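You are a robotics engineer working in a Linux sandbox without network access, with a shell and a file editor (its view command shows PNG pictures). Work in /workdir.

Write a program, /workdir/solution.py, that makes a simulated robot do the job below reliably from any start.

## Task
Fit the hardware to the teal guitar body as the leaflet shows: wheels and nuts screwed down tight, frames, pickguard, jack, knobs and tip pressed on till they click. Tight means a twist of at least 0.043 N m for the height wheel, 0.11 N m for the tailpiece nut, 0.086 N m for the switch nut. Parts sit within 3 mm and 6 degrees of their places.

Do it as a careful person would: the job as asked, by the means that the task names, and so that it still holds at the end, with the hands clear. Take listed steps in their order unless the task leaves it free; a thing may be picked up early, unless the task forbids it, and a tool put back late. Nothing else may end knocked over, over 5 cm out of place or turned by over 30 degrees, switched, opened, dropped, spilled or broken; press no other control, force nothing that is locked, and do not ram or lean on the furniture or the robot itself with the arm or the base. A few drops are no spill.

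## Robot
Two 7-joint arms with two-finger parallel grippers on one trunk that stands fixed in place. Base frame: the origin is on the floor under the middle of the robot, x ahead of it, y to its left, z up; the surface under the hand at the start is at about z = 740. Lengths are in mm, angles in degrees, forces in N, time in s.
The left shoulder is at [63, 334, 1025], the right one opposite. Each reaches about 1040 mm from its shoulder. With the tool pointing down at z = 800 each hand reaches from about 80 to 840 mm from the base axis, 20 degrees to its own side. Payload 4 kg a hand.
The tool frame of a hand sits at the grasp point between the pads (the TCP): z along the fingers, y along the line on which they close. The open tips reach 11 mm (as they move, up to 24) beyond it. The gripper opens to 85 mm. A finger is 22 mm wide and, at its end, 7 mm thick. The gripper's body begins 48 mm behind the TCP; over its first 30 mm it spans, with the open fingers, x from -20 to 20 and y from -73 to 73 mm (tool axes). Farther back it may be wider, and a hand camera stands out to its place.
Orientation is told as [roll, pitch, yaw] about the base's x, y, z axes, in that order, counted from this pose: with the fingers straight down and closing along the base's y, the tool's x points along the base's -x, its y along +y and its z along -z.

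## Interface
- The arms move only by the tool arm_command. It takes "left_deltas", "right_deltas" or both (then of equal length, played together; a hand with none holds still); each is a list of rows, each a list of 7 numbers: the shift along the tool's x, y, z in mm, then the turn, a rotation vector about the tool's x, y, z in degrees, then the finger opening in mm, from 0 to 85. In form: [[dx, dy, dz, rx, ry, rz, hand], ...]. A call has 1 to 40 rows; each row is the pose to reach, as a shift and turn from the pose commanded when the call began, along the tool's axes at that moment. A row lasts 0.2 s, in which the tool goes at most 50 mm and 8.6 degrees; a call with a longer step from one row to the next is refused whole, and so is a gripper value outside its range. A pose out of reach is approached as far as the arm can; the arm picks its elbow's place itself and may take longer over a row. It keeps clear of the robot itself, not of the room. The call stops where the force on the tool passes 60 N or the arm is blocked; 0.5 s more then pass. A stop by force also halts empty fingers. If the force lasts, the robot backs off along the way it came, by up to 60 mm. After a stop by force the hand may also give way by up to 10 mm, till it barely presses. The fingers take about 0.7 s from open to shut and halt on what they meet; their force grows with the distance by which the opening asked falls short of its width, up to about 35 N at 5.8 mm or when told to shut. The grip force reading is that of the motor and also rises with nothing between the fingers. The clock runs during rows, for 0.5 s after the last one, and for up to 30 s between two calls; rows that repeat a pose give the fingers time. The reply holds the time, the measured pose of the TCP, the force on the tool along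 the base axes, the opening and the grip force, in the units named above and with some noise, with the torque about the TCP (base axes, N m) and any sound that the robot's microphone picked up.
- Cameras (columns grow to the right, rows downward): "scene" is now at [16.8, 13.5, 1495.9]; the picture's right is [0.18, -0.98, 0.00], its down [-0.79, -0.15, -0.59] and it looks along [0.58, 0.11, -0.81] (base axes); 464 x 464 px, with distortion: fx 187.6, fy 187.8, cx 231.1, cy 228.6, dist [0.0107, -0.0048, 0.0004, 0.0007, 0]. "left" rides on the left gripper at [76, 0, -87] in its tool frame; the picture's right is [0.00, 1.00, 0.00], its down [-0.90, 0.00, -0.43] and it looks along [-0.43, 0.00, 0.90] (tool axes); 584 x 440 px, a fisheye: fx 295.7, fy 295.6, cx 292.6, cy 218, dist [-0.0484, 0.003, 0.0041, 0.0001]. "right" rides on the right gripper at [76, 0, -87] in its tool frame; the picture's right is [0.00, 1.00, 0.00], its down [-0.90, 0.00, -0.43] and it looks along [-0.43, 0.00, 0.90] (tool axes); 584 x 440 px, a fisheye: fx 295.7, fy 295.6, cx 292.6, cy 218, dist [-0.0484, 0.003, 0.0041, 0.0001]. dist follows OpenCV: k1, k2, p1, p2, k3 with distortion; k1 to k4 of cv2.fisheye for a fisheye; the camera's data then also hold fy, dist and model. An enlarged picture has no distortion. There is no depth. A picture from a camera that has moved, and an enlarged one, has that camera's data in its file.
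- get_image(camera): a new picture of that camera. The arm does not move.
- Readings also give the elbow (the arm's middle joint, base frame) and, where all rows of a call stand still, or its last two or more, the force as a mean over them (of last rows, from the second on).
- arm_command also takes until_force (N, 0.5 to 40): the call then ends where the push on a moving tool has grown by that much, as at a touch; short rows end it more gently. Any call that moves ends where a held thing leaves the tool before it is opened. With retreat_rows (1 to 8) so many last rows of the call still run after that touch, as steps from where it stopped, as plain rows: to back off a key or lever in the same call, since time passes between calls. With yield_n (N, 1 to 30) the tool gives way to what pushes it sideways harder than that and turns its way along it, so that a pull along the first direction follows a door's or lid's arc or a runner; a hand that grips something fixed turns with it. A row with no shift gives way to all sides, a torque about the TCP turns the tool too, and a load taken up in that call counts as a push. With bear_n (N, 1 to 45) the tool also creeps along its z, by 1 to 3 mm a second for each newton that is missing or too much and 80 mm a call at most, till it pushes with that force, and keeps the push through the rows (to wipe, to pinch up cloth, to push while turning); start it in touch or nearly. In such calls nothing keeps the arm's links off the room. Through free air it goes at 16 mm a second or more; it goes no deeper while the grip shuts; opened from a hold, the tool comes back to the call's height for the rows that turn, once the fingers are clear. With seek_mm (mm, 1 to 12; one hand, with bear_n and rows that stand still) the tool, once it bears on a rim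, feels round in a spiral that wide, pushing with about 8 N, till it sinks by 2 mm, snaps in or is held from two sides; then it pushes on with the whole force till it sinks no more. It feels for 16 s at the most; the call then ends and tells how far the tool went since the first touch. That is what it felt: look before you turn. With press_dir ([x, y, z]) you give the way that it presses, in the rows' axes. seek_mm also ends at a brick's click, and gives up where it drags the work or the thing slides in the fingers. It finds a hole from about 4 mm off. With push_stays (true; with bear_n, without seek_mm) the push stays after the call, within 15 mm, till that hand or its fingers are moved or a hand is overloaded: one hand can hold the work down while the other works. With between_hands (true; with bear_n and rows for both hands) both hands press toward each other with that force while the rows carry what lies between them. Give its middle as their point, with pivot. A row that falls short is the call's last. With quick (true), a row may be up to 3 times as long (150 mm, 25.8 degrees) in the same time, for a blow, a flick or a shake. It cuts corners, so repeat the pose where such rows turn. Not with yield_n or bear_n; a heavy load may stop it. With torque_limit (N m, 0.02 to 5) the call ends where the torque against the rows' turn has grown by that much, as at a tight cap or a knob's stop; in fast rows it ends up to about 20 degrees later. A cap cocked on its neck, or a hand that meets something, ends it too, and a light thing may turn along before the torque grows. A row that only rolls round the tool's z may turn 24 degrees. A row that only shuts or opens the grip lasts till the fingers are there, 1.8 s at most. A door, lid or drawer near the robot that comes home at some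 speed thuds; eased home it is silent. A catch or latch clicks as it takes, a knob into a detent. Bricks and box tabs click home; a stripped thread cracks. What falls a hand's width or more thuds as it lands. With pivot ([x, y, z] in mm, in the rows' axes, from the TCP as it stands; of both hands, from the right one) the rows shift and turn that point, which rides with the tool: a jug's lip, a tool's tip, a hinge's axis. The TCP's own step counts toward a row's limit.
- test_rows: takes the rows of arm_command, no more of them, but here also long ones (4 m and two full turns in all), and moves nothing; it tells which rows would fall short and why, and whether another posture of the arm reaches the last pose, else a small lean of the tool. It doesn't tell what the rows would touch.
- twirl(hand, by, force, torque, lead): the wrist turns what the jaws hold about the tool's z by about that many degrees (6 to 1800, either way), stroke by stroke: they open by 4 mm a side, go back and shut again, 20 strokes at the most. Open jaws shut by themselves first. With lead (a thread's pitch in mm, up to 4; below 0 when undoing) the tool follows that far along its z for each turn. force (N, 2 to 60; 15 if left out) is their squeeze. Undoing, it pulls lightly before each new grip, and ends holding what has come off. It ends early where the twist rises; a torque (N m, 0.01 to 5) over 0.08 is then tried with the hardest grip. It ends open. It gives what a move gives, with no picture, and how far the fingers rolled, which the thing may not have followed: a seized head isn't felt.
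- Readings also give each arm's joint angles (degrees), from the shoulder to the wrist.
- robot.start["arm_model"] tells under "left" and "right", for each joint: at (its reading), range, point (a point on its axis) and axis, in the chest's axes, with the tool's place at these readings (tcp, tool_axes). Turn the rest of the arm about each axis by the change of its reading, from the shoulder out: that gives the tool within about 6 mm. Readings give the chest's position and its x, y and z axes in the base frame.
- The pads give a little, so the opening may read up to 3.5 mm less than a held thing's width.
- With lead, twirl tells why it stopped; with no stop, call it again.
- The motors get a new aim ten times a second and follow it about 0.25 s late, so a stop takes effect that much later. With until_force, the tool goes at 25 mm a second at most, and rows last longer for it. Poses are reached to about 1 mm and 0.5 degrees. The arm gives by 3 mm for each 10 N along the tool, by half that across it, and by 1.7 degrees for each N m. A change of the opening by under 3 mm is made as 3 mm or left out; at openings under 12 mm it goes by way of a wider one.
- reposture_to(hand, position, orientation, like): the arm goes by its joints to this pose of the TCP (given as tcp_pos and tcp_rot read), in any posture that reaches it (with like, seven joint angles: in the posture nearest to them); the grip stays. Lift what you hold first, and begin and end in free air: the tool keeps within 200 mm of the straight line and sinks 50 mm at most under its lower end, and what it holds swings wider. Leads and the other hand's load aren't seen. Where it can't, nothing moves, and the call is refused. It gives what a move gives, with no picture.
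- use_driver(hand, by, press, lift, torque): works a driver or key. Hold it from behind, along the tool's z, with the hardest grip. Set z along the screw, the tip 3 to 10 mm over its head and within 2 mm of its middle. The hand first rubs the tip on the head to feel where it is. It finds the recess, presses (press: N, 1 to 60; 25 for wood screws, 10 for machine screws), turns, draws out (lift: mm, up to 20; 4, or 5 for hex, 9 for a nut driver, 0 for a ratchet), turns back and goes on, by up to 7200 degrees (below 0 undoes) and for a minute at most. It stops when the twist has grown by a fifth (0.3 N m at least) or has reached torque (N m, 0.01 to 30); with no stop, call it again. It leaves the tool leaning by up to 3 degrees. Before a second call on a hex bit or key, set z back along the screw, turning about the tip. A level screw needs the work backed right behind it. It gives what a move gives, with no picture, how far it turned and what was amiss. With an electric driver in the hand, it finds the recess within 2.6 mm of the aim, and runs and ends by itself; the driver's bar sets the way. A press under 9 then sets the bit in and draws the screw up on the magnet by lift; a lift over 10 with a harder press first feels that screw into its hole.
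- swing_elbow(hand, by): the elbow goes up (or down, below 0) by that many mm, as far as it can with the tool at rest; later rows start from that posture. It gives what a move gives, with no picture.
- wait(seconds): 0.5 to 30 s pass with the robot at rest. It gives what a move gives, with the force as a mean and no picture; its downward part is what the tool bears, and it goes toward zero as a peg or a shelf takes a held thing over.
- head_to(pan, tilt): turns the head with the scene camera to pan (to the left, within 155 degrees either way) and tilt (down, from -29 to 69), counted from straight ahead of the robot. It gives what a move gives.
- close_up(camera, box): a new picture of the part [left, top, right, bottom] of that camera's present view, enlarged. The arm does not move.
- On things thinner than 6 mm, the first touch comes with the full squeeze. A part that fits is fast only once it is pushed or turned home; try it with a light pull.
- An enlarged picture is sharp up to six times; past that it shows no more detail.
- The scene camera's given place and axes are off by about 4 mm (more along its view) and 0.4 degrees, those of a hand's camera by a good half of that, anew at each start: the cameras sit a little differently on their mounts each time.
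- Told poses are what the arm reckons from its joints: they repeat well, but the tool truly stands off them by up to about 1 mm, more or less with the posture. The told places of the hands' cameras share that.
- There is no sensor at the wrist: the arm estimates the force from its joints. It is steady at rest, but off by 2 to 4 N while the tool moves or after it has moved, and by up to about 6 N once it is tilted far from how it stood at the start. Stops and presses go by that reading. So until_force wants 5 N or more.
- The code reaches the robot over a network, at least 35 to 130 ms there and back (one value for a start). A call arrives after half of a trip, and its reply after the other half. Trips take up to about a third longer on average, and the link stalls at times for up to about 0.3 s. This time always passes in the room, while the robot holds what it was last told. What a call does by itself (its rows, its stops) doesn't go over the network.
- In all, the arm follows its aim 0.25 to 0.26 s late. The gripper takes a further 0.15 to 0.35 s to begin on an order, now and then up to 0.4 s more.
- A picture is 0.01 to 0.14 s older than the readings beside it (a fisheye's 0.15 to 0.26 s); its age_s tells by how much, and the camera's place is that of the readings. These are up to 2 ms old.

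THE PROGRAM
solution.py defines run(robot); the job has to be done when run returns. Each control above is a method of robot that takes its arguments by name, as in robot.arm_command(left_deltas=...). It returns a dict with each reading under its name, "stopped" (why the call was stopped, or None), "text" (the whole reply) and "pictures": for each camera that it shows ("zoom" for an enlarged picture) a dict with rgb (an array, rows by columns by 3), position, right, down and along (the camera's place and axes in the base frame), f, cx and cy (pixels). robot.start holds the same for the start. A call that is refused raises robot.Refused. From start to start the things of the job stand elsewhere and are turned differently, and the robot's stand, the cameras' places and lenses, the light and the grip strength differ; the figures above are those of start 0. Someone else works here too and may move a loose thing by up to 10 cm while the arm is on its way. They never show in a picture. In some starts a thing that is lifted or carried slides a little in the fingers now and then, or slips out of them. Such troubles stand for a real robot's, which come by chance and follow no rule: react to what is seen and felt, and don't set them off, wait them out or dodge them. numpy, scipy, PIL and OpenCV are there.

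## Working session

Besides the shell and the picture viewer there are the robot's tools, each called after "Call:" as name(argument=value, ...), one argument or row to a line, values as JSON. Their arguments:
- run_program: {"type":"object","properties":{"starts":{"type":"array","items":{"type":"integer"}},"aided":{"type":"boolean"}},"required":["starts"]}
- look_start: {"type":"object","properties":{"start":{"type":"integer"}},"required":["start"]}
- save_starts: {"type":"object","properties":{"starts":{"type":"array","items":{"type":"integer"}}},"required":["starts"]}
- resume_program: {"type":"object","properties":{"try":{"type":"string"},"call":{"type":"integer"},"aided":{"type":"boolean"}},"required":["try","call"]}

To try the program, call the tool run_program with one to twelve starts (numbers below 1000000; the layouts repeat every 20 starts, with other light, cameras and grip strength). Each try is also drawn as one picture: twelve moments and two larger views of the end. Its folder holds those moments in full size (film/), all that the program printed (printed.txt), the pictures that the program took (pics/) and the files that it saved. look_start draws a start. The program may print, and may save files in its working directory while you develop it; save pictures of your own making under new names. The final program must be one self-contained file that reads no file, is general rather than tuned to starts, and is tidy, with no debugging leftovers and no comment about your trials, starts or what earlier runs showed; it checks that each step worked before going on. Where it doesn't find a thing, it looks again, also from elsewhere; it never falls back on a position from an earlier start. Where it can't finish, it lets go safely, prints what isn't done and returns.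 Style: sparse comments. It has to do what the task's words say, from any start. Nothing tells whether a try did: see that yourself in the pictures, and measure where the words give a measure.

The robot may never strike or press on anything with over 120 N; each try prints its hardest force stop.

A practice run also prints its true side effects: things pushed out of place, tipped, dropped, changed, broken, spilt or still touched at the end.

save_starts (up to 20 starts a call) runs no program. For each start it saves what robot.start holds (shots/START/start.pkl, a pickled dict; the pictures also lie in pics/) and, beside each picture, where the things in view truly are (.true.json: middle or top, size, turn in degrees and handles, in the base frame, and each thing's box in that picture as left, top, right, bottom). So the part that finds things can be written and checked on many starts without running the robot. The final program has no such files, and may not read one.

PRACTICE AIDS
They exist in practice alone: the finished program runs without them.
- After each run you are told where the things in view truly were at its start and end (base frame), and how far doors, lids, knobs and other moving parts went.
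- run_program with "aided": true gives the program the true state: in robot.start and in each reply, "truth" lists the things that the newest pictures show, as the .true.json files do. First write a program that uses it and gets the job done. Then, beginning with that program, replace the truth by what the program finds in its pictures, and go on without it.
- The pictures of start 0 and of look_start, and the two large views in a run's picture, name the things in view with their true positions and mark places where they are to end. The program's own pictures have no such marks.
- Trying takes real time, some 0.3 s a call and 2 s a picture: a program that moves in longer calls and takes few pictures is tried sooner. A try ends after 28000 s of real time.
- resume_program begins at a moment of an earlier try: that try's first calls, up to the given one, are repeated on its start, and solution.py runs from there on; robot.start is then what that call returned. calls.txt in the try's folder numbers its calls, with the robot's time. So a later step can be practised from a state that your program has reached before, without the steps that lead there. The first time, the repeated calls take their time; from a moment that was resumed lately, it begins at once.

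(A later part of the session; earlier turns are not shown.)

```bash
cd /workdir/dev; cat p1_vision.py
```

```text
"""Fits the hardware to the teal guitar body, step by step as the leaflet shows."""
import re

import cv2
import numpy as np
from scipy.spatial.transform import Rotation

# ---------------------------------------------------------------- geometry

FLIP = np.diag([-1.0, 1.0, -1.0])
UP = np.array([0.0, 0.0, 1.0])


def turn(vector):
    return Rotation.from_rotvec(vector, degrees=True).as_matrix()


def turn_of(matrix):
    return Rotation.from_matrix(matrix[:3, :3]).as_rotvec(degrees=True)


def pose(place=(0, 0, 0), yaw=0.0, axes=None):
    result = np.eye(4)
    result[:3, :3] = turn([0, 0, yaw]) if axes is None else axes
    result[:3, 3] = place
    return result


def inverse(frame):
    return pose(-frame[:3, :3].T @ frame[:3, 3], axes=frame[:3, :3].T)


def carry(frame, points):
    return np.asarray(points, float) @ frame[:3, :3].T + frame[:3, 3]


def raised(frame, by):
    return pose([0, 0, by]) @ frame


def yaw_of(frame):
    return np.degrees(np.arctan2(frame[1, 0] - frame[0, 1], frame[0, 0] + frame[1, 1]))


def tilt_of(frame):
    return np.degrees(np.arccos(np.clip(frame[2, 2], -1, 1)))


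def wrap(angle, period=360.0):
    return (angle + period / 2) % period - period / 2


def norm(vectors):
    return np.linalg.norm(vectors, axis=-1)


def unit(vectors):
    return vectors / (norm(vectors)[..., None] + 1e-12)


def heading(angle):
    return np.stack([np.cos(np.radians(angle)), np.sin(np.radians(angle))], -1)


def at_height(points, z):
    points = np.asarray(points, float)
    return np.concatenate([points, np.full_like(points[..., :1], z)], -1)


def circle(radius, at=(0, 0)):
    return radius * heading(np.arange(0, 360, 7.5)) + at


def oblong(length, width, radius=0.0, at=(0, 0)):
    corners = np.array([[1, 1], [-1, 1], [-1, -1], [1, -1]]) * [length / 2 - radius, width / 2 - radius]
    if not radius:
        return corners + at
    return np.vstack([c + radius * heading(90 * i + np.linspace(1, 89, 8)) for i, c in enumerate(corners)]) + at


def depth_in(outline, point):
    return cv2.pointPolygonTest(np.float32(outline), (float(point[0]), float(point[1])), True)


def grid(xs, ys):
    return np.array([(x, y) for x in xs for y in ys], float)


def spread(outline, gap):
    """Points along an outline and all over its inside."""
    inner = grid(*map(np.arange, outline.min(0), outline.max(0), (gap, gap)))
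    sides = [np.linspace(a, b, int(norm(b - a) / gap) + 1, False) for a, b in zip(outline, np.roll(outline, -1, 0))]
    return np.vstack([*sides, inner[[depth_in(outline, point) > 0 for point in inner]]])


class Shape:
    """Edges to look for, and the convex blocks that may hide edges."""

    def __init__(self):
        self.points, self.tangents = np.zeros((0, 3)), np.zeros((0, 3))
        self.blocks, self.barrels = [], []

    def add(self, points, tangents):
        self.points = np.vstack([self.points, points])
        self.tangents = np.vstack([self.tangents, np.broadcast_to(tangents, np.shape(points))])
        return self

    def line(self, a, b, count):
        return self.add(np.linspace(a, b, count), unit(np.subtract(b, a)))

    def rim(self, outline, z):
        sides = np.roll(outline, -1, 0) - outline
        ends = np.cumsum(norm(sides))
        count = int(np.clip(5 * np.sqrt(ends[-1]), 8, 160))
        along = (np.arange(count) + 0.5) * ends[-1] / count
        i = np.searchsorted(ends, along)
        points = outline[i] + sides[i] - unit(sides[i]) * (ends[i] - along)[:, None]
        return self.add(at_height(points, z), at_height(unit(sides[i]), 0))

    def block(self, outline, bottom, top):
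        outline = outline[::max(1, len(outline) // 16)] if len(outline) > 32 else outline
        normals = unit(np.roll(outline, -1, 0) - outline) @ [[0, -1], [1, 0]]
        planes = np.vstack([at_height(normals, 0), UP, -UP])
        limits = np.r_[(normals * outline).sum(1), top, -bottom] - 0.1
        corners = np.vstack([at_height(outline, bottom), at_height(outline, top)])
        self.blocks.append((planes, limits, corners))
        return self

    def slab(self, outline, bottom, top):
        return self.block(outline, bottom, top).rim(outline, bottom).rim(outline, top)

    def drum(self, radius, bottom, top, at=(0, 0)):
        if top - bottom > 3:
            self.barrels.append((np.array(at, float), radius, bottom, top))
        return self.slab(circle(radius, at), bottom, top)

    def join(self, other, frame):
        axes, place = frame[:3, :3], frame[:3, 3]
        self.blocks += [(planes @ axes.T, limits + planes @ axes.T @ place, carry(frame, corners))
                        for planes, limits, corners in other.blocks]
        self.barrels += [(carry(frame, [*at, 0])[:2], radius, bottom + place[2], top + place[2])
                         for at, radius, bottom, top in other.barrels]
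        return self.add(carry(frame, other.points), other.tangents @ axes.T)

    def hides(self, points, eye):
        hidden = np.zeros(len(points), bool)
        rays = unit(eye - points)
        for planes, limits, corners in self.blocks:
            middle = corners.mean(0)
            near = np.flatnonzero(norm(np.cross(middle - points, rays)) < norm(corners - middle).max())
            rate = rays[near] @ planes.T
            crossing = (limits - points[near] @ planes.T) / np.where(abs(rate) < 1e-9, 1e-9, rate)
            enter = np.where(rate <= -1e-9, crossing, 0).max(1, initial=0)
            leave = np.where(rate > -1e-9, crossing, np.inf).min(1, initial=np.inf)
            hidden[near] |= (enter < leave) & (enter < norm(eye - points[near]))
        return hidden

    def edges(self, eye):
        points, tangents = [self.points], [self.tangents]
        for at, radius, bottom, top in self.barrels:
            to_eye = eye[:2] - at
            if norm(to_eye) > 3 * radius:
                count = int((top - bottom) * norm(to_eye) / (eye[2] - top))
                angle = np.degrees(np.arccos(radius / norm(to_eye)))
                for side in (-angle, angle):
                    spot = at + radius * heading(np.degrees(np.arctan2(to_eye[1], to_eye[0])) + side)
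                    points.append(np.linspace([*spot, bottom + 1], [*spot, top - 1], np.clip(abs(count), 0, 14)))
                    tangents.append(np.tile(UP, (len(points[-1]), 1)))
        points, tangents = np.vstack(points), np.vstack(tangents)
        seen = ~self.hides(points, eye)
        return points[seen], tangents[seen]

    def corners(self):
        return np.vstack([block[2] for block in self.blocks])

    def skin(self):
        tops = [block[2][len(block[2]) // 2:] for block in self.blocks]
        return np.vstack([self.corners(), *(at_height(spread(top[:, :2], 5), top[0, 2]) for top in tops)])


# ---------------------------------------------------------------- pictures

def project(picture, camera, points):
    local = carry(inverse(camera), points)
    if picture.get("model") == "fisheye":
        off = norm(local[..., :2]) + 1e-9
        angle = np.arctan2(off, local[..., 2])
        bent = angle * np.polyval([*picture["dist"][::-1], 1], angle ** 2)
        flat = local[..., :2] * (bent / off)[..., None]
    else:
        flat = local[..., :2] / np.maximum(local[..., 2:], 1e-3)
    return flat * [picture["f"], picture.get("fy", picture["f"])] + [picture["cx"], picture["cy"]]


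def told_camera(picture):
    return pose(picture["position"], axes=np.array([picture[k] for k in ("right", "down", "along")]).T)


def patch(middle, half):
    return at_height(oblong(*np.broadcast_to(half, 2) * 2, 0, middle[:2]), middle[2])


def enlarge(robot, name, lens, camera, points):
    size = np.array(lens["rgb"].shape[1::-1])
    spots = project(lens, camera, points).clip(0, size)
    half = min(max(np.ptp(spots, axis=0).max() / 2, 44), size[1] / 2)
    middle = np.clip((spots.min(0) + spots.max(0)) / 2, half, size - half)
    box = [int(edge) for edge in (*(middle - half), *(middle + half))]
    return robot.close_up(camera=name, box=box)["pictures"]["zoom"]


class Plan:
    """A picture redrawn on a level plane: rows run along x, columns along y."""

    def __init__(self, picture, camera, middle, half, grain, blockers=()):
        self.eye, self.z, self.grain, self.blockers = camera[:3, 3], middle[2], float(grain), list(blockers)
        self.origin = np.subtract(middle[:2], half)
        rows, columns = (np.broadcast_to(half, 2) * 2 / grain).astype(int)
        rgb = picture["rgb"]
        shrink = norm(np.diff(project(picture, camera, [middle, np.add(middle, [0, grain, 0])]), axis=0))[0]
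        if shrink > 1.3:
            rgb = cv2.GaussianBlur(rgb, (0, 0), min(0.4 * shrink, 5))
        cells = np.moveaxis(np.mgrid[:rows, :columns], 0, -1)
        source = project(picture, camera, self.spot(cells)).clip(-9, 9999).astype(np.float32)
        self.rgb = cv2.remap(rgb, source, None, cv2.INTER_LINEAR, borderMode=cv2.BORDER_REPLICATE)
        self.valid = ((source > 2) & (source < np.array(rgb.shape[1::-1]) - 3)).all(-1)
        level = np.log(self.rgb.astype(np.float32) + 14)
        mix = np.float32([[0.33, 0.34, 0.33], [1.2, -1.2, 0], [0, 1.0, -1.0]])
        self.tone = cv2.GaussianBlur(cv2.transform(level, mix), (0, 0), 0.9)
        self.slopes = [cv2.Sobel(self.tone, -1, *order, scale=0.125) for order in ((0, 1), (1, 0))]
        self.maps = {}

    def spot(self, cells, z=None):
        points = at_height(self.origin + np.asarray(cells) * self.grain, self.z)
        return points if z is None else self.eye + (points - self.eye) * (z - self.eye[2]) / (self.z - self.eye[2])

    def cell(self, points):
        rays = points - self.eye
        return (self.eye[:2] + rays[..., :2] * (self.z - self.eye[2]) / rays[..., 2:] - self.origin) / self.grain

    def sample(self, image, cells):
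        return cv2.remap(image, np.float32(cells[..., ::-1]), None, cv2.INTER_LINEAR)

    def shows(self, points):
        cells = self.cell(points).round().astype(int)
        seen = ((cells >= 2) & (cells < np.array(self.valid.shape) - 2)).all(1)
        seen[seen] = self.valid[tuple(cells[seen].T)]
        for shape, frame in self.blockers:
            back = inverse(frame)
            seen &= ~shape.hides(carry(back, points), carry(back, self.eye))
        return seen

    def edges(self, shape, frame):
        points, tangents = shape.edges(carry(inverse(frame), self.eye))
        seen = self.shows(carry(frame, points))
        return points[seen], tangents[seen]

    def normals(self, frame, points, tangents):
        cells = self.cell(carry(frame, points))
        return cells, unit(self.cell(carry(frame, points + 0.1 * tangents)) - cells) @ [[0, -1], [1, 0]]

    def edge_maps(self, stride, pad):
        if (stride, pad) not in self.maps:
            a, b = self.slopes
            aa, ab, bb = (cv2.blur((p * q).sum(-1), (3, 3)) for p, q in ((a, a), (a, b), (b, b)))
            across = [np.sqrt(abs(c * c * aa + 2 * c * s * ab + s * s * bb))
                      for c, s in np.float32(heading(np.arange(8) * 22.5))]
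            floor = 1.5 * np.median(across[0][self.valid]) if self.valid.any() else 0
            kernel = np.ones((stride | 1, stride | 1), np.uint8)
            sharp = [np.maximum(across[k] - 0.7 * across[k - 4] - floor, 0) * self.valid for k in range(8)]
            self.maps[stride, pad] = np.array([np.pad(cv2.dilate(e / (e + 0.025), kernel), pad) for e in sharp])
        return self.maps[stride, pad]

    def scan(self, shape, frames, reach, step):
        """The (score, frame) pairs that match best among the frames, each shifted level by up to reach."""
        stride = max(1, round(step / self.grain))
        count = int(np.ceil(reach / self.grain / stride))
        pad = count * stride
        maps = self.edge_maps(stride, pad)
        totals, heights = np.zeros((len(frames), 2 * count + 1, 2 * count + 1), np.float32), np.full(len(frames), self.z)
        for n, frame in enumerate(frames):
            points, tangents = self.edges(shape, frame)
            if len(points) >= 12:
                cells, normals = self.normals(frame, points, tangents)
                ways = np.round(np.arctan2(normals[:, 1], normals[:, 0]) * 8 / np.pi).astype(int) % 8
                for way, (i, j) in zip(ways.tolist(), cells.round().astype(int).tolist()):
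                    totals[n] += maps[way, i:i + 2 * pad + 1:stride, j:j + 2 * pad + 1:stride]
                totals[n] /= len(points) + 3
                heights[n] = carry(frame, points)[:, 2].mean()
        best, found = totals.max(0), []
        peaks = np.argwhere(best >= cv2.dilate(best, np.ones((7, 7), np.uint8)))
        for i, j in peaks[np.argsort(-best[tuple(peaks.T)])[:3]]:
            n = totals[:, i, j].argmax()
            scale = stride * self.grain * (self.eye[2] - heights[n]) / (self.eye[2] - self.z)
            found.append((float(best[i, j]), pose([(i - count) * scale, (j - count) * scale, 0]) @ frames[n]))
        return found

    def nearest_edges(self, cells, normals, span):
        span = max(span / self.grain, 2.0)
        offsets = np.arange(-np.ceil(span) - 1, np.ceil(span) + 1.1, 0.5)
        across = 0
        for aside in (-1.5, 0, 1.5):
            line = (cells + aside * normals[:, ::-1] * [1, -1])[:, None] + offsets[:, None] * normals[:, None]
            across = across + sum(self.sample(self.slopes[k], line) * normals[:, k, None, None] for k in (0, 1)) / 3
        strength = norm(across)
        before, here, after = strength[:, :-2], strength[:, 1:-1], strength[:, 2:]
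        clear = here ** 2 / (here ** 2 + 0.02 ** 2)
        merit = clear * here ** 0.3 * (here > before) * (here >= after) * np.exp(-(offsets[1:-1] / span) ** 2)
        pick = (np.arange(len(cells)), merit.argmax(1))
        bend = np.minimum(before[pick] - 2 * here[pick] + after[pick], -1e-9)
        found = offsets[1:-1][pick[1]] + np.clip(0.25 * (before[pick] - after[pick]) / bend, -0.5, 0.5)
        return found * self.grain, clear[pick] * (merit[pick] > 0)


def fit(sights, frame, slack, spans=(1.5, 1.0, 0.6, 0.4, 0.3), about=(0, 0, 0), prior=None):
    """Moves the frame till the edges of each (plan, shape) lie on the picture's; gives (frame, support)."""
    pivot, unpivot = pose(about), pose(-np.array(about, float))
    prior = frame if prior is None else prior
    stiffness = np.diag(1 / np.maximum(slack, 1e-4) ** 2)
    edges = [(plan, *plan.edges(shape, frame)) for plan, shape in sights]
    edges = [edge for edge in edges if len(edge[1])]
    if sum(len(edge[1]) for edge in edges) < 10:
        return frame, 0.0
    for span in spans:
        rows, gaps, weights = [], [], []
        for plan, points, tangents in edges:
            cells, normals = plan.normals(frame, points, tangents)
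            gap, weight = plan.nearest_edges(cells, normals, span)
            rate = np.stack([((plan.cell(carry(frame, points + 0.1 * axis)) - cells) * normals).sum(1)
                             for axis in np.eye(3)], 1) * 10 * plan.grain
            rows.append(np.hstack([rate, np.radians(np.cross(points - about, rate))]))
            gaps.append(gap)
            weights.append(weight)
        rows, gaps, weights = np.vstack(rows), np.concatenate(gaps), np.concatenate(weights)
        strayed = unpivot @ inverse(prior) @ frame @ pivot
        strayed = np.r_[strayed[:3, 3], turn_of(strayed)]
        change = np.zeros(6)
        scale = max(0.4 * span, 0.6 * edges[0][0].grain)
        for _ in range(5):
            trust = weights / (1 + ((gaps - rows @ change) / scale) ** 2) ** 2 / 0.4 ** 2
            change = np.linalg.solve(rows.T * trust @ rows + stiffness, rows.T @ (trust * gaps) - stiffness @ strayed)
        frame = frame @ pivot @ pose(change[:3], axes=turn(change[3:])) @ unpivot
    return frame, float(np.mean(weights * (abs(gaps - rows @ change) < 2 * scale)))
```

```bash
cd /workdir/dev; cat p2_models.py; cat p3_arm.py
```

```text
# ---------------------------------------------------------------- the kit
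# A part's frame sits at the middle of its foot, x along its length. The body's frame sits on its
# top face between the bridge posts, y toward the tail. A hand's frame has z up and the camera behind.

BODY_HEIGHT = 47.0
OUTLINE = np.array([
    (-114, 169), (-134, 153), (-143, 139), (-151, 117), (-154, 91), (-154, 53), (-150, 22), (-125, -57),
    (-124, -89), (-127, -155), (-125, -174), (-120, -188), (-112, -198), (-105, -200), (-69, -190),
    (-49, -190), (-42, -196), (-37, -208), (-30, -215), (28, -216), (43, -207), (63, -207), (102, -227),
    (114, -226), (126, -211), (131, -188), (127, -137), (116, -81), (116, -54), (122, -27), (148, 43),
    (152, 74), (148, 113), (137, 139), (126, 153), (106, 168), (75, 181), (52, 185), (20, 187),
    (-54, 185), (-89, 179)], float)
GUARD_OUTLINE = np.array([(59.7, 11.7), (48.4, 25.1), (20.1, 28.1), (-36.2, 21.6), (-57.4, 10.4), (-64.2, -7),
                          (-60, -26.8), (61.7, -26.8)])
POSTS = [(-37, 0), (37, 0)]
STUDS = [(-41, 50), (41, 50)]
SHAFTS = [(-103, 9.5 + 44 * k) for k in range(4)]
CAVITIES = [(0, -50), (0, -136)]
GUARD_PINS = [(-78, -67), (-78, -142)]
JACK_HOLE = (75, 128)
SWITCH = (88, -147)
LEAFLET_SLOPE = pose([0, 0, 8], axes=turn([0, -60, 0]))


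def body_shape():
    shape = Shape().rim(circle(7.15, JACK_HOLE), 0)
    for spots, collar, shoulder, bevel, radius, top, taper in (
            (POSTS, 6, 2, 0.5, 2, 25, 1.5), (STUDS, 8, 3, 0.5, 4, 19, 1.5),
            (GUARD_PINS, 6, 6, 0.4, 2, 11, 1), ([SWITCH], 6, 10, 0.9, 2, 24, 1)):
        for at in spots:
            shape.drum(collar, 0, shoulder - 1.3 * bevel, at).rim(circle(collar - bevel, at), shoulder)
            shape.drum(radius, shoulder, top - taper, at).rim(circle(radius - 1, at), top)
    for at in SHAFTS:
        shape.drum(3, 0, 13, at).rim(circle(2, at), 14)
    for at in CAVITIES:
        shape.rim(oblong(69.1, 37.1, 0, at), 0)
    for side in (-28, 28):
        shape.line([side, -170, 0], [side, -208, 0], 14)
    return shape.line([-25, -168, 0], [25, -168, 0], 18)


def leaflet_shape():
    sheet = Shape().rim(oblong(297, 420, 0, (148.5, 0)), 0)
    for x in (93.5, 180, 266):
        sheet.line([x, -195, 0], [x, 195, 0], 30)
    for y in (-99, 0, 99):
        sheet.line([10, y, 0], [262, y, 0], 24)
    return Shape().join(sheet, LEAFLET_SLOPE)


def tailpiece_shape():
    shape = Shape().slab(oblong(103.6, 19.8, 9.9), 0, 4.8).block(oblong(58, 17.5, 2), 4.8, 14.5)
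    for x in (-41, 41):
        shape.rim(circle(4.4, (x, 0)), 4.9)
    return shape.rim(oblong(58.6, 17.6, 2), 14)


def bridge_shape():
    shape = Shape().slab(oblong(88, 14.6, 7.3), 0, 9.7)
    for x in (-37, 37):
        shape.rim(circle(2.5, (x, 0)), 9.9)
    for k in range(6):
        saddle = oblong(8.2, 2.4, 0, ((k - 2.5) * 10.3, 0))
        shape.block(saddle, 9.7, 13.5).rim(saddle, 13.5)
    return shape


def pickup_shape():
    shape = Shape().slab(oblong(65.6, 35.4, 3), 0, 1.5)
    for y in (-9, 9):
        coil = oblong(68, 17.6, 8.8, (0, y))
        shape.block(coil, 1.5, 25).rim(coil, 24.9)
        for k in range(6):
            shape.rim(circle(2.2, ((k - 2.5) * 10.2, y)), 25.3)
    return shape


def frame_shape():
    shape = Shape()
    for z in (0, 7.7):
        shape.rim(oblong(89, 45.7, 3), z).rim(oblong(69.8, 37.4), z)
    for side in (-1, 1):
        shape.block(oblong(87, 4.2, 0, (0, side * 20.8)), 0, 7.7).block(oblong(9.6, 44, 0, (side * 39.7, 0)), 0, 7.7)
    return shape


def holed(outline, thickness, radius, holes):
    shape = Shape().slab(outline, 0, thickness)
    for x in holes:
        shape.rim(circle(radius, (x, 0)), thickness)
    return shape


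def tip_depth(opening):
    return 24.1 - 57 * (1 - np.sqrt(1 - ((opening - 12) / 114) ** 2))


def gripper_shape(opening):
    shape, tip = Shape(), -tip_depth(opening)
    for side in (-1, 1):
        pad, seam, back = (side * (opening / 2 + out) for out in (0, 1.55, 6.6))
        shape.line([-11, seam, tip + 3.3], [-11, back - side, tip + 3.3], 16)
        shape.line([-11, seam, tip + 37.2], [-11, back - side, tip + 37.2], 8)
        shape.line([-11, back, tip + 5], [-11, back, tip + 35], 16)
        shape.line([-11, seam, tip + 5], [-11, seam, tip + 35], 16)
        shape.line([10.9, pad, tip + 5], [10.9, pad, tip + 25], 12)
        shape.line([-7, pad, tip], [7, pad, tip], 10)
        shape.block(oblong(22, 7, 0, (0, pad + side * 3.5)), tip, tip + 38)
        shape.block(oblong(16, 15, 0, (0, pad + side * 7.5)), tip + 6, tip + 38)
        shape.block(oblong(40, 30, 0, (0, pad + side * 15)), tip + 36, 50)
    return shape.block(oblong(36, 140), 52, 80)


class Kind:
    def __init__(self, name, shape, width, height, period, grip, stand=0.0, holds=(), tint=None, match=0.55):
        self.name, self.shape, self.width, self.height = name, shape, width, height
        self.period = period  # the turn after which it looks the same, 0 if round
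        self.grip = grip  # height of the fingertips over its foot
        self.stand = stand  # height of the stand that it comes on
        self.holds = holds or [(0, 0, width)]  # place along it, turn of the hand, width
        self.tint = tint or (lambda light, red, yellow: True)
        self.match = match
        self.skin = shape.skin()
        self.radius = norm(self.skin[:, :2]).max()
        self.hull = cv2.convexHull(np.float32(self.skin[:, :2]))[:, 0].astype(float)


class Site:
    """Where a part goes. Its foot passes the height entry, slides on to caught and ends at seat."""

    def __init__(self, kind, at, entry, caught, seat, yaw=0, clicks=False, pitch=0.0, twist=0.0):
        self.kind, self.at, self.yaw = kind, at, yaw
        self.entry, self.caught, self.seat = entry, caught, seat
        self.clicks, self.pitch, self.twist = clicks, pitch, twist

    def frame(self, height):
        return pose([*self.at, height], self.yaw)


def chrome(light, red, yellow):
    return yellow < 0.55


TAILPIECE = Kind("tailpiece", tailpiece_shape(), 20, 16, 180, 1.5, match=0.45)
BRIDGE = Kind("bridge", bridge_shape(), 15, 14, 180, 2, match=0.42)
CREAM = Kind("cream pickup", pickup_shape(), 36, 25.5, 180, 15, holds=[(0, 0, 36), (0, 90, 68)],
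             tint=lambda light, red, yellow: light > 4.7, match=0.4)
BLACK = Kind("black pickup", CREAM.shape, 36, 25.5, 180, 15, holds=CREAM.holds,
             tint=lambda light, red, yellow: light <= 4.7, match=0.4)
FRAME = Kind("pickup frame", frame_shape(), 46, 8, 180, 2, holds=[(0, 0, 46), (-39.7, 90, 10), (39.7, 90, 10)],
             match=0.5)
PLATE = Kind("control plate", holed(oblong(166, 32, 16), 2, 3.3, (-66, -22, 22, 66)), 32, 2, 180, -2, 12)
GUARD = Kind("pickguard", holed(GUARD_OUTLINE, 2.8, 2.3, (-37.5, 37.5)), 54, 3, 360, -3, 12, [(10, 0, 55)])
RING = Kind("switch ring", holed(circle(16.6), 1.8, 6.4, [0]), 33, 2, 0, -2, 12)
WHEEL = Kind("height wheel", Shape().drum(8.4, 0, 7.8).rim(circle(2.3), 8), 17, 8, 0, 1.5)
NUT = Kind("tailpiece nut", Shape().drum(8.85, 0, 10).rim(circle(7), 13).block(circle(7), 10, 13), 18, 14, 0, 2,
           tint=chrome, match=0.4)
KNOB = Kind("knob", Shape().drum(9.4, 0, 15).block(circle(5), 15, 18.5), 19, 19, 0, 4,
            tint=lambda light, red, yellow: yellow > 0.55)
SWITCH_NUT = Kind("switch nut", Shape().drum(9.35, 0, 7.8).rim(circle(6.3), 8), 19, 8, 0, 1.5, tint=chrome, match=0.5)
TIP = Kind("switch tip", Shape().drum(5.5, 0, 14).rim(circle(4), 17).block(circle(4), 14, 17), 11, 18, 0, 5,
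           tint=lambda light, red, yellow: red > 0.52 and yellow > 0.6, match=0.5)
JACK = Kind("jack", Shape().drum(6.8, 0, 11).drum(12.3, 11, 13).drum(7.8, 13, 21.6).rim(circle(3.3), 21.6),
            16, 22, 0, 15, tint=chrome, match=0.45)

STEPS = [
    Site(TAILPIECE, (0, 50), 19, 3, 3),
    *(Site(WHEEL, at, 25, 4.2, 2, pitch=0.7, twist=0.043) for at in POSTS),
    Site(BRIDGE, (0, 0), 25, 10, 10),
    *(Site(NUT, at, 19, 16.5, 8, pitch=1.25, twist=0.11) for at in STUDS),
    Site(CREAM, CAVITIES[0], 0, -12, -12),
    Site(BLACK, CAVITIES[1], 0, -12, -12),
    Site(GUARD, np.mean(GUARD_PINS, 0), 11, 7.5, 6, yaw=90, clicks=True),
    *(Site(FRAME, at, 13.5, 1.6, 0, clicks=True) for at in CAVITIES),
    Site(JACK, JACK_HOLE, 0, -9, -11, clicks=True),
    Site(PLATE, np.mean(SHAFTS, 0), 14, 3, 0, yaw=90),
    *(Site(KNOB, at, 14, 4.2, 3, clicks=True) for at in SHAFTS),
    Site(RING, SWITCH, 24, 3, 0),
    Site(SWITCH_NUT, SWITCH, 24, 7.8, 2, pitch=1.0, twist=0.086),
    Site(TIP, SWITCH, 24, 14, 12, clicks=True),
]
KINDS = list(dict.fromkeys(site.kind for site in STEPS))


# ---------------------------------------------------------------- the arms

class Setback(Exception):
    """A step did not go as planned."""


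def attitude(yaw, lean=(0, 0)):
    """A hand's axes, its fingers leaning from the vertical toward the level vector lean (degrees)."""
    return turn([lean[1], -lean[0], 0]) @ turn([0, 0, yaw])


def lean_of(frame):
    vector = turn_of(frame[:3, :3] @ turn([0, 0, -yaw_of(frame)]))
    return np.array([-vector[1], vector[0]])


def between(start, goal, step=40.0, angle=7.0):
    shift, spin = goal[:3, 3] - start[:3, 3], turn_of(inverse(start) @ goal)
    count = int(max(norm(shift) / step, norm(spin) / angle)) + 1
    return [pose(start[:3, 3] + shift * k / count, axes=start[:3, :3] @ turn(spin * k / count))
            for k in range(1, count + 1)]


def hand_boxes(shut, wide):
    """The room that a hand needs as it shuts: spans along x and |y|, and the lowest z."""
    tip, inner, outer = -tip_depth(shut), shut / 2, wide / 2
    return [(-11, 11, inner, outer + 7, tip), (-8, 8, inner, outer + 15, tip + 6), (-20, 20, 0, outer + 32, tip + 36),
            (-20, 20, 0, 73, 36), (-48, 48, 0, 48, 56), (-105, 0, 0, 28, 60)]


def clearance(frame, boxes, points):
    x, y, z = carry(inverse(frame), points).T
    return min(np.max([x0 - x, x - x1, y0 - abs(y), abs(y) - y1, z0 - z], 0).min(initial=99)
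               for x0, x1, y0, y1, z0 in boxes)


class Arm:
    UPPER_ARM, FOREARM, WRIST = 421.0, 314.0, 310.0

    def __init__(self, robot, side):
        self.robot, self.side, self.sign = robot, side, 1 if side == "left" else -1
        joints = robot.start["arm_model"][side]["point"]
        self.shoulder = np.add(robot.start["chest position"], [*joints[0][:2], joints[1][2]])
        self.home = pose(self.shoulder + [90, self.sign * 450, -40], self.sign * 79 + 180)
        self.opening, self.heard = 85.0, []
        self.load = None  # the held part, placed in the hand's frame
        self.note(robot.start)
        self.track()
        self.lens = robot.start["pictures"][side]
        self.mount = inverse(self.frame) @ told_camera(self.lens)

    def note(self, reply):
        read = {key[len(self.side) + 1:]: value for key, value in reply.items() if key.startswith(self.side + "_")}
        self.frame = pose(read["tcp_pos"], axes=Rotation.from_euler("xyz", read["tcp_rot"], degrees=True).as_matrix())
        self.width, self.twist, self.roll = read["gripper_width"], read["moment"][2], read["joint angles"][6]
        for line in reply["text"].splitlines():
            if line.startswith("heard"):
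                self.heard += re.findall("snap|click|pop|crack|thud", line)
        return reply

    def track(self, goal=None):
        """Estimates the commanded pose, from which rows count and about which the hand scatters."""
        miss = None if goal is None else inverse(goal) @ self.frame
        if miss is None or norm(miss[:3, 3]) > 3 or norm(turn_of(miss)) > 1.2:
            self.aim, self.doubt = self.frame, np.ones(2)
        elif goal is not self.aim:
            self.doubt += [self.doubt[1] * (norm(goal[:3, 3] - self.aim[:3, 3]) / 115) ** 2 + 0.02, 0.02]
            self.doubt /= self.doubt + 1
            self.aim = goal @ pose(self.doubt[0] * miss[:3, 3], axes=turn(self.doubt[1] * turn_of(miss)))

    def command(self, rows, goal, **options):
        self.opening = rows[-1][6]
        reply = self.note(self.robot.arm_command(**{self.side + "_deltas": np.array(rows, float).tolist()}, **options))
        self.track(None if reply["stopped"] else goal)
        return reply["stopped"]

    def send(self, frames, opening=None, **options):
        opening = self.opening if opening is None else np.clip(opening, 0, 85)
        steps = [inverse(self.aim) @ frame for frame in frames]
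        return self.command([[*FLIP @ step[:3, 3], *FLIP @ turn_of(step), opening] for step in steps], frames[-1],
                            **options)

    def follow(self, frames, opening=None):
        while frames:
            turned = np.cumsum([norm(turn_of(inverse(a) @ b)) for a, b in zip([self.aim] + frames, frames)])
            count = min(37, np.searchsorted(turned, 160))
            stopped = self.send(between(self.aim, frames[0], 48, 8.4)[:-1] + frames[:count], opening)
            if stopped or norm(self.frame[:3, 3] - frames[count - 1][:3, 3]) > 12:
                raise Setback(f"the {self.side} arm fell short: {stopped or 'out of reach'}")
            frames = frames[count:]

    def move(self, goal, opening=None, step=40.0):
        self.follow(between(self.aim, goal, step) + [goal], opening)

    def feel(self, goal, force, step):
        """Moves toward the goal till it touches something; tells whether it did."""
        frames = between(self.aim, goal, step)
        return any(self.send(frames[n:n + 40], until_force=force) for n in range(0, len(frames), 40))

    def fingers(self, opening):
        self.send([self.aim] * 2, opening)

    def polar(self, frame):
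        """Bearing and distance from the shoulder, height, the wrist's roll (0 to 360) and the lean."""
        out = frame[:2, 3] - self.shoulder[:2]
        bearing = np.degrees(np.arctan2(out[1], out[0]))
        return np.array([bearing, norm(out), frame[2, 3], (yaw_of(frame) - bearing) % 360, *lean_of(frame)])

    def outward(self, place):
        return unit(np.asarray(place[:2]) - self.shoulder[:2])

    def strain(self, frame):
        return abs(self.polar(frame)[3] - 180)

    def reaches(self, frame):
        wrist = carry(frame, [0, 0, self.WRIST]) - self.shoulder
        stretch = norm(wrist)
        if not 265 < stretch < 722 or self.strain(frame) > 150:
            return False
        slope = np.arcsin(wrist[2] / stretch) - np.arccos(
            (stretch ** 2 + self.FOREARM ** 2 - self.UPPER_ARM ** 2) / (2 * stretch * self.FOREARM))
        return np.r_[np.cos(slope) * unit(wrist[:2]), np.sin(slope)] @ frame[:3, 2] < np.sin(np.radians(24))

    def route(self, start, goal):
        """An arc round the shoulder, on which the wrist does not roll through its stop."""
        first, last = self.polar(start), self.polar(goal)
        by_joint = 180 - self.sign * self.roll
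        if self.strain(start) > 150:
            first[3] = by_joint + wrap(first[3] - by_joint)
        change = last - first
        length = norm([np.radians(change[0]) * max(first[1], last[1]), change[1], change[2]])
        count = int(max(length / 45, np.hypot(change[0] + change[3], norm(change[4:])) / 7.8)) + 1
        return [pose([*(self.shoulder[:2] + distance * heading(bearing)), z], axes=attitude(bearing + roll, lean))
                for bearing, distance, z, roll, *lean in np.linspace(first, last, count + 1)[1:]]

    def picture(self, points=None):
        if points is None:
            return self.robot.get_image(camera=self.side)["pictures"][self.side]
        return enlarge(self.robot, self.side, self.lens, self.frame @ self.mount, points)

    def look(self, middle, half, grain, zoom=True, blockers=()):
        picture = self.picture(patch(middle, half) if zoom else None)
        return Plan(picture, self.frame @ self.mount, middle, half, grain,
                    [(gripper_shape(self.width), self.frame), *blockers])

    def calibrate(self):
        """Finds how the camera sits on the hand from where it sees the open fingers."""
        fingers, sights = gripper_shape(85.3), []
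        for y in (-52, 52):
            middle = np.array([10.0, y, -10])
            picture = self.picture(carry(self.frame, patch(middle, (30, 26))))
            sights.append((Plan(picture, self.mount, middle, 36, 0.12), fingers))
        guesses = [plan.scan(fingers, [pose([0, 0, z]) for z in (-4, 0, 4)], 12, 0.5)[0][1] for plan, _ in sights]
        found, support = max((fit(sights, guess, [5, 5, 5, 0.15, 0.15, 0.15], (2.5, 1.5, 1, 0.6, 0.4, 0.3, 0.3),
                                  prior=pose()) for guess in guesses + [pose()]), key=lambda result: result[1])
        if support > 0.6:
            self.mount = inverse(found) @ self.mount
        return support > 0.6
```

```bash
cd /workdir/dev; cat rec.py dbg.py bodyfind.py e4.py; cat e8.py
```

```text
import pickle, time, os
np.set_printoptions(suppress=True,linewidth=200,precision=2)
LOG=open('log.txt','w',buffering=1)
def log(*a): print(*a,file=LOG)
TRUTH={}; NEW=[]
class Spy:
    def __init__(s,robot): s._r=robot; s.start=robot.start; s.Refused=robot.Refused; s.n=0; s._see(robot.start)
    def _see(s,r):
        if r.get('truth'):
            NEW[:]=r['truth']
            for t in r['truth']:
                if 'centre' in t: TRUTH[t['name'],tuple(t['centre'])]=(s.n,t)
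    def __getattr__(s,name):
        def call(**kw):
            s.n+=1
            r=getattr(s._r,name)(**kw); s._see(r)
            k=kw.get('hand') or ('left' if 'left_deltas' in kw else 'right' if 'right_deltas' in kw else getattr(s,'__dict__').get('k','left')); s.k=k
            if k+'_tcp_pos' in r:
                extra=[l.split('; the commanded')[0].replace('the force on the tool changed by as much as was asked','TOUCH') for l in r['text'].split('\n') if not l.startswith(('t:','left_','right_','chest','head')) and 'joints allow' not in l]
                opts={a:(f'{len(b)}r w{b[-1][6]:.0f}' if a.endswith('deltas') else b) for a,b in kw.items() if a!='hand'}
                log(f"  #{s.n} {r['t']} {k[0]}",name if name!='arm_command' else '',*[f'{b}' if a.endswith('deltas') else f'{a}={b}' for a,b in opts.items()],'>',*r[k+'_tcp_pos'],'|',*r[k+'_tcp_rot'],'F',*r[k+'_wrist_force'],'Mz',r[k+'_moment'][2],'w',r[k+'_gripper_width'],r[k+'_grip_force'],'q7',r[k+'_joint angles'][6],*extra)
            return r
        return call
def pack(p):
    return {**p,'rgb':cv2.imencode('.png',p['rgb'])[1]}
import pickle, sys, glob, os, json
from PIL import Image
np.set_printoptions(suppress=True,linewidth=200,precision=2)
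def draw(plan, items, size=500, text=''):
    k=size/max(plan.rgb.shape[:2]); im=cv2.resize(plan.rgb,None,fx=k,fy=k,interpolation=cv2.INTER_CUBIC)
    for n,(shape,frame) in enumerate(items):
        P,T=plan.edges(shape,frame)
        for c in (plan.cell(carry(frame,P))+0.5)*k-0.5:
            cv2.circle(im,(int(c[1]*16),int(c[0]*16)),12,[(255,0,255),(0,255,0),(0,100,255)][n%3],-1,cv2.LINE_AA,4)
    im=np.ascontiguousarray(im[::-1,::-1]); o=np.zeros((size,size,3),np.uint8); o[:im.shape[0],:im.shape[1]]=im[:size,:size]
    cv2.putText(o,text,(3,14),0,0.45,(0,0,0),3); cv2.putText(o,text,(3,14),0,0.45,(255,255,0),1)
    return o
def sheet(ims,n,fn='/workdir/pics/t.png'):
    ims=list(ims); ims+= [ims[0]*0]*(-len(ims)%n)
    Image.fromarray(np.vstack([np.hstack(ims[i:i+n]) for i in range(0,len(ims),n)])).save(fn)
un=lambda p:{**p,'rgb':cv2.imdecode(p['rgb'],1)}
NAMES={'tailpiece':TAILPIECE,'guitar bridge':BRIDGE,'cream pickup':CREAM,'black pickup':BLACK,'pickup frame':FRAME,'control plate':PLATE,'pickguard':GUARD,'switch ring':RING,'height wheel':WHEEL,'tailpiece nut':NUT,'gold dome knob':KNOB,'switch nut':SWITCH_NUT,'switch tip':TIP,'output jack':JACK}
def from_truth(t):
    k=NAMES[t['name']]; y=t['yaw']+{PLATE:0,GUARD:180}.get(k,90)
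    return pose([*t['centre'][:2],740+k.rest],y)
for f in ('p1_vision','p2_models','dbg'): exec(open(f+'.py').read())
def teal(plan):
    return (plan.tone[...,1]<-0.25)&plan.valid
def spot_body(plan):
    mask=np.float32(teal(plan))-0.25; best=(-1e9,)
    for yaw in range(-180,180,5):
        half=int(260/plan.grain); st=np.zeros((2*half+1,)*2,np.float32)
        cv2.fillPoly(st,[np.int32(carry(pose(yaw=yaw),at_height(OUTLINE,0))[:,1::-1]/plan.grain+half+.5)],1)
        m=cv2.filter2D(mask,-1,st,borderType=cv2.BORDER_CONSTANT)/st.sum()
        if m.max()>best[0]: best=(m.max(),pose(plan.spot(np.unravel_index(m.argmax(),m.shape)),yaw))
    return best
T=pickle.load(open('truth0.pkl','rb')); Bs={}; rel={}; near=[]
for s in range(20):
    d=pickle.load(open(f'../shots/{s}/start.pkl','rb')); p=d['pictures']['right']
    sc,fr=spot_body(Plan(p,told_camera(p),[550,0,787],450,5))
    pl=Plan(p,told_camera(p),fr[:3,3],280,1)
    sh=body_shape().rim(OUTLINE,-1.5)
    s2,f2=pl.scan(sh,[fr@pose(yaw=a) for a in range(-10,11,1)],30,2)
    f3,su=fit([(pl,sh)],f2,[5,5,0,0,0,3],spans=(4,2,2))
    Bs[s]=f3; print(s,round(sc,2),fr[:2,3],round(s2,2),f3[:2,3],yaw_of(f3).round(1),round(su,2), 'jack-L',norm(carry(f3,[75,128,0])[:2]-[60,330]).round(),'sw-R',norm(carry(f3,[88,-147,0])[:2]-[60,-330]).round(),'cav-R',norm(carry(f3,[0,-50,0])[:2]-[60,-330]).round(),'post-L',norm(carry(f3,[37,0,0])[:2]-[60,330]).round())
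    for t in T[s]:
        rel.setdefault(t['name'],[]).append(carry(inverse(f3),t['centre'])[:2]); c=np.array(t['centre']); near.append((min(norm(c[:2]-[60,330]),norm(c[:2]-[60,-330])).round(),s,t['name']))
pickle.dump(Bs,open('bodies.pkl','wb'))
print(sorted(near)[:5])
im=np.full((700,1200,3),255,np.uint8)
f=lambda p:(int(650-p[1]),int(420-p[0]))
cv2.polylines(im,[np.array([f(p) for p in OUTLINE])],True,(0,128,128))
for i,(n,l) in enumerate(rel.items()):
    col=tuple(int(c) for c in cv2.cvtColor(np.uint8([[[i*17,255,200]]]),cv2.COLOR_HSV2RGB)[0,0]); cv2.putText(im,n,(5,15+15*i),0,.5,col)
    for p in l: cv2.circle(im,f(p),4,col,-1)
a=np.vstack(list(rel.values())); print(a.min(0),a.max(0))
Image.fromarray(im).save('../pics/t.png')
def vantage(arm,C,h,betas=(8,),tilts=(0,6,12,18,24,30,-6,-12),far=False):
    best=None
    for t in tilts:
        for b in betas:
            for yaw in range(0,360,10):
                R=attitude(yaw,arm.outward(C)*t); d=R@[np.sin(np.radians(b)),0,-np.cos(np.radians(b))]
                eye=np.array(C)+d*h/d[2]; f=pose(eye-R@arm.mount[:3,3],axes=R)
                if not arm.reaches(f,5) or max(eye[0]+40,f[0,3]+60)>BX+270+0.25*(f[2,3]-740): continue
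                c=np.degrees(np.arccos(-d[2]))+0.03*abs(arm.polar(f)[3]-arm.polar(arm.frame)[3])+0.2*abs(t)+(0.3*abs(wrap(yaw,180)) if far else 0)
                if best is None or c<best[0]: best=(c,f)
    arm.follow(arm.route(arm.frame,best[1])+[best[1]])
def run(robot):
    global BX
    robot=Spy(robot); out=dict(survey=[],close=[],cal=[])
    L,R=Arm(robot,'left'),Arm(robot,'right')
    robot.head_to(pan=150,tilt=-20); robot.get_image(camera='scene')
    B=pickle.load(open('/workdir/dev/bodies.pkl','rb'))[int(os.getcwd().split('start')[-1])%20]; BX=B[0,3]; BY=B[1,3]
    def park(a):
        f=pose([150,a.sign*780,950],a.sign*30); a.follow(a.route(a.frame,f)); a.picture()
    def shot(a,C,half):
        p=a.picture(None if half is None else at_height(oblong(*np.broadcast_to(half,2)*2,0,C[:2]),C[2]))
        return dict(pic=pack(p),frame=a.frame,mount=a.mount,C=np.array(C,float),half=half,side=a.side,n=robot.n,truth=list(NEW))
    park(L)
    for a,ys in ((R,(0,-350)),(L,(400,))):
        for y in ys:
            for x in (-85,215):
                C=[BX+x,BY+y,740]; vantage(a,C,340,far=True)
                if x<0 and y==ys[0]:
                    m=a.mount; ok=a.calibrate(); d=a.mount@inverse(m); log('cal',ok,d[:3,3],turn_of(d)); m=a.mount
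                elif x<0 or a is L:
                    m=a.mount; ok=a.calibrate(); d=a.mount@inverse(m); log('recal',ok,d[:3,3],turn_of(d))
                out['survey'].append([shot(a,C,None)]+[shot(a,[C[0]+i*80,C[1]+j*100,740],(90,110)) for i in(-1,1) for j in(-1,1)])
                if y==0 and x>0:
                    lf=[t for n,t in TRUTH.values() if t['name']=='guitar leaflet']
                    f=pose([BX+60,BY+30,960],axes=attitude(0,(55,0))); back=a.frame; a.move(f); out['leaflet']=shot(a,[BX+320,BY+50,870],None); out['leaflet2']=pack(robot.close_up(camera='right',box=[150,50,434,334])['pictures']['zoom']); a.move(back)
        names=('cream pickup','black pickup','pickup frame','switch ring','output jack','switch nut','switch tip','pickguard') if a is R else ('guitar bridge','tailpiece','control plate','height wheel','tailpiece nut','gold dome knob')
        todo=[t for n,t in TRUTH.values() if t['name'] in names]
        while todo:
            t=min(todo,key=lambda t:norm(a.frame[:3,3]-t['centre'])); todo.remove(t)
            vantage(a,t['centre'],200,betas=(0,8,16))
            out['close'].append({**shot(a,t['centre'],max(t['size'][:2])/2+18),'t':t})
        park(a)
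    out['truth']=TRUTH
    pickle.dump(out,open('out.pkl','wb'))
NAMES={'tailpiece':TAILPIECE,'guitar bridge':BRIDGE,'cream pickup':CREAM,'black pickup':BLACK,'pickup frame':FRAME,'control plate':PLATE,'pickguard':GUARD,'switch ring':RING,'height wheel':WHEEL,'tailpiece nut':NUT,'gold dome knob':KNOB,'switch nut':SWITCH_NUT,'switch tip':TIP,'output jack':JACK}
def from_truth(t):
    k=NAMES[t['name']]; y=t['yaw']+{PLATE:0,GUARD:180}.get(k,90)
    return pose([*t['centre'][:2],740+k.rest],y)
exec(open('/workdir/dev/dbg.py').read())
IMS=[]; DATA=[]
def snap(plan,items,text):
    IMS.append(draw(plan,items,400,text)); sheet(IMS[(len(IMS)-1)//12*12:],4,f'sheet{(len(IMS)-1)//12}.png')
def go(a,goal,opening=None):
    top=max(885,goal[2,3]); up=raised(a.aim,max(0,885-a.frame[2,3])); over=raised(goal,top-goal[2,3])
    a.follow(between(a.aim,up)+a.route(up,over)+between(over,goal)+[goal],opening)
def rel(f): return f'{f[:3,3]} {turn_of(f)}'
def grain(k): return max(0.1,(k.radius+12)/260)
def pick(a,k,fr):
    yaws=[yaw_of(fr),yaw_of(fr)+180] if k.period else [0,90,-90]
    def hand(fr,y): return pose(fr[:3,3]+[0,0,k.grip+tip_depth(k.width)],y)
    y=min(yaws,key=lambda y:abs(a.polar(hand(fr,y))[3]-180)); dy=y-yaw_of(fr)
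    go(a,raised(hand(fr,y),75),k.width+14); a.rest()
    pl=a.look(fr[:3,3]+[0,0,k.height/2],k.radius+14,grain(k))
    sc,f=pl.scan(k.shape,[fr@pose(yaw=d) for d in ((-3,-1.5,0,1.5,3) if k.period else (0,))],8,0.5)
    f,su=fit([(pl,k.shape)],f,[3,3,0.3,0,0,3*bool(k.period)])
    log('PICK',k.name,round(sc,2),round(su,2),rel(inverse(fr)@f)); snap(pl,[(k.shape,f)],k.name+' pick')
    g=hand(f,yaw_of(f)+dy); a.move(raised(g,8),step=25); a.move(g)
    a.fingers(0); held=inverse(a.frame)@f
    a.move(raised(a.aim,60),step=20)
    held[1,3]=0
    return inhand(a,k,held)
def inhand(a,k,held):
    f=a.frame@held
    pl=a.look(f[:3,3]+[0,0,k.height/2],np.array([k.radius+10,k.radius+10]),grain(k))
    f2,su=fit([(pl,k.shape)],f,[2,2,0.7,2,2,3*bool(k.period)],about=(0,0,k.height/2))
    h=inverse(a.frame)@f2; log('HELD',k.name,round(su,2),rel(held),'->',rel(h)); snap(pl,[(k.shape,f2)],k.name+' held')
    return h
def body(a,at,blockers=()):
    global B
    pl=a.look(carry(B,[*at,5]),110,0.3,blockers)
    sc,f=pl.scan(BODY,[B@pose(yaw=d) for d in (-1,0,1)],5,0.6)
    f,su=fit([(pl,BODY)],f,[3,3,1.5,0.3,0.3,1],about=(*at,0))
    log('BODY',round(sc,2),round(su,2),rel(f),carry(f,[*at,0])); snap(pl,[(BODY,f)],'body'); B=f
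def foot(a,held,at,tag):
    f=inverse(B@pose([*at,0]))@a.frame@held; log('FOOT',tag,f[:3,3]); return f[2,3]
def place(a,k,held,at,yaw,top,seat,hy=None):
    def hand(z,y): return B@pose([*at,z],y)@inverse(held)
    ys=[yaw+d for d in range(0,360,k.period)] if k.period else [yaw_of(held)+(hy or 0)]
    y=min(ys,key=lambda y:abs(a.polar(hand(0,y))[3]-180))
    go(a,hand(55,y)); a.rest()
    body(a,at,[(k.shape,a.frame@held)])
    a.move(hand(top+3,y),step=15)
    a.send(between(a.aim,hand(seat-3,y),1.5),until_force=7); foot(a,held,at,'touch')
def bear(a,n,held,at,**kw):
    a.send([a.aim]*8,bear_n=n,**kw); foot(a,held,at,f'bear{n}')
def leave(a,k,at):
    a.fingers(k.width+8); a.move(raised(a.aim,50),step=15); a.rest()
    pl=a.look(carry(B,[*at,8]),k.radius+20,grain(k)); snap(pl,[],k.name+' done')
    log('TRUTH',[(t['name'],carry(inverse(B),t['centre']).round(1).tolist(),t['foot_top_z'],t['tilt'],t['yaw']) for t in NEW if t['name'] in NAMES and norm(carry(inverse(B),t['centre'])[:2]-at)<30])
def twirl(a,held,at,**kw):
    a.note(a.robot.twirl(hand=a.side,**kw)); foot(a,held,at,'twirl')
def run(robot):
    import traceback
    try: run2(robot)
    except Exception: log(traceback.format_exc())
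def run2(robot):
    global B
    robot=Spy(robot); s=int(os.getcwd().split('start')[-1])
    L,R=Arm(robot,'left'),Arm(robot,'right')
    robot.head_to(pan=150,tilt=-20); robot.get_image(camera='scene')
    B=pickle.load(open('/workdir/dev/bodies.pkl','rb'))[s%20]
    def park(a): go(a,pose([150,a.sign*780,950],a.sign*30)); a.picture()
    def setup(a):
        go(a,pose([B[0,3]+80,B[1,3]+a.sign*380,960])); log('cal',a.calibrate()); a.picture(); [a.look(np.array([B[0,3]+x,B[1,3]+a.sign*380,740]),130,2) for x in (-80,80,220) if a is R]
    used=[]
    def get(a,name):
        t=[t for n,t in TRUTH.values() if t['name']==name and t['centre'][2]<765 and not any(norm(np.subtract(t['centre'],u))<15 for u in used)][0]; used.append(t['centre'])
        return pick(a,NAMES[name],from_truth(t))
    def press(a,h,at,n=30):
        a.send(between(a.aim,raised(a.aim,-30),1),until_force=n); foot(a,h,at,f'press{n}')
    def curve(a,k,n=14):
        a.fingers(0)
        for i in range(n):
            a.send([a.aim@pose(yaw=-2),a.aim@pose(yaw=-4),a.aim@pose(yaw=-4)])
            if i%3==2: a.fingers(k.width+8); a.fingers(0)
            if 'crack' in a.heard: break
    def truth(a,at):
        a.look(carry(B,[*at,8]),25,0.2); log('TRUTH',[(t['name'],t['foot_top_z'],t['tilt'],t['yaw']) for t in NEW if t['name'] in NAMES and norm(carry(inverse(B),t['centre'])[:2]-at)<10])
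    def screw(a,k,at,tips,off,span,turns,squeeze):
        yaw0=0 if off else a.polar(a.frame)[0]+180
        def hand(t): return pose(carry(B,[*at,tips+tip_depth(k.width)]),yaw0+t)@pose([off,0,0])
        wide=k.width+7
        a.fingers(wide); a.follow(a.route(a.aim,hand(0))); a.follow([hand(t) for t in np.linspace(0,span/2,int(span/16)+2)])
        n=int(np.ceil(span/23.5)); ang=np.linspace(0,span,n+1).tolist()
        one=[[0,0,0,0,0,t,squeeze] for t in ang]+[[0,0,0,0,0,t,wide] for t in ang[::-1]]
        per=40//len(one); done=0
        while done<turns*360:
            a.note(robot.arm_command(**{a.side+'_deltas':one*per},pivot=[off,0,0])); done+=per*span; truth(a,at)
        for i in range(5):
            a.fingers(0); a.send([hand(span/2-t) for t in (4,8,12,16,20,24,24,24)]); y=yaw_of(a.frame); a.fingers(wide); log('SPRING',y-yaw_of(a.frame)); a.move(hand(span/2)); truth(a,at)
    def push(a,k,at,top,yaw,opening=0):
        a.fingers(k.width+6); g=pose(carry(B,[*at,top+5+tip_depth(opening)]),yaw)
        a.move(raised(a.aim,g[2,3]-a.aim[2,3]),step=10); a.move(g,opening)
        a.send(between(a.aim,raised(a.aim,-30),1),until_force=30); log('PUSHED',a.frame[2,3]-tip_depth(opening)-B[2,3])
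        a.move(raised(a.aim,50)); a.fingers(40); truth(a,at)
    if s//20==0:
        park(R); setup(L); a=L
        at=(0,50); h=get(a,'tailpiece'); place(a,TAILPIECE,h,at,0,19,3); leave(a,TAILPIECE,at)
        at=STUDS[0]; h=get(a,'tailpiece nut'); place(a,NUT,h,at,0,19,8)
        screw(a,NUT,at,12,-7.5,66,7.2,0); leave(a,NUT,at)
    if s//20==1:
        park(R); setup(L); a=L
        at=POSTS[0]; h=get(a,'height wheel'); place(a,WHEEL,h,at,0,25,2)
        screw(a,WHEEL,at,3.5,0,200,3,14.5); leave(a,WHEEL,at)
        for at in SHAFTS[:2]:
            h=get(a,'gold dome knob'); place(a,KNOB,h,at,0,14,2,hy=0); push(a,KNOB,at,33,0)
    if s//20==2:
        park(L); setup(R); a=R
        at=(-78,-104.5); h=get(a,'pickguard'); place(a,GUARD,h,at,90,11,6); push(a,GUARD,at,11,yaw_of(a.aim))
        at=(-70,25); h=get(a,'output jack'); place(a,JACK,h,at,0,0,0,hy=0); leave(a,JACK,at); park(R); setup(L); a=L
        h=pick(a,JACK,B@pose([*at,0])); at=JACK_HOLE; place(a,JACK,h,at,0,0,-11); push(a,JACK,at,13,0)
    if s//20==3:
        park(L); setup(R); a=R; at=SWITCH
        h=get(a,'switch ring'); place(a,RING,h,at,0,24,2); leave(a,RING,at)
        h=get(a,'switch nut'); place(a,SWITCH_NUT,h,at,0,24,2)
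        screw(a,SWITCH_NUT,at,3.8,0,200,6,0); leave(a,SWITCH_NUT,at)
        h=get(a,'switch tip'); place(a,TIP,h,at,0,24,10); push(a,TIP,at,36,0)
```

View /workdir/start0/pics/000_scene.png

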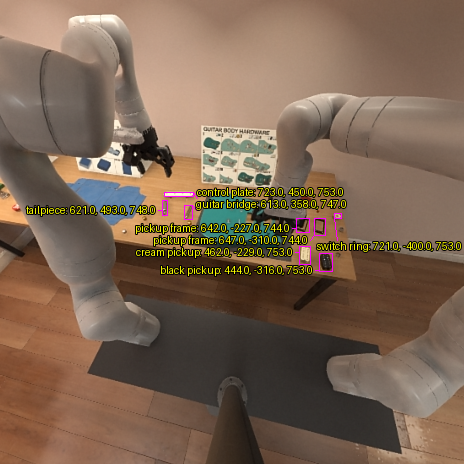

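```bash
cd /workdir; ls runs/013_start9 runs/013_start9/film runs/009_start0 pics | head -120; ls shots shots/0
```

```text
pics:
a.png
all_scene.png
b.png
c.png
leaf.png
t.png

runs/009_start0:
calls.txt
film
film.png
log.txt
out.pkl
pics
printed.txt
solution.py

runs/013_start9:
calls.txt
film
film.png
log.txt
pics
printed.txt
sheet0.png
solution.py

runs/013_start9/film:
00_0s.png
01_3s.png
02_12s.png
03_23s.png
04_29s.png
05_35s.png
06_42s.png
07_50s.png
08_56s.png
09_68s.png
10_74s.png
11_77s.png
shots:
0
1
10
11
12
13
14
15
16
17
18
19
2
3
4
5
6
7
8
9

shots/0:
pics
start.pkl
```

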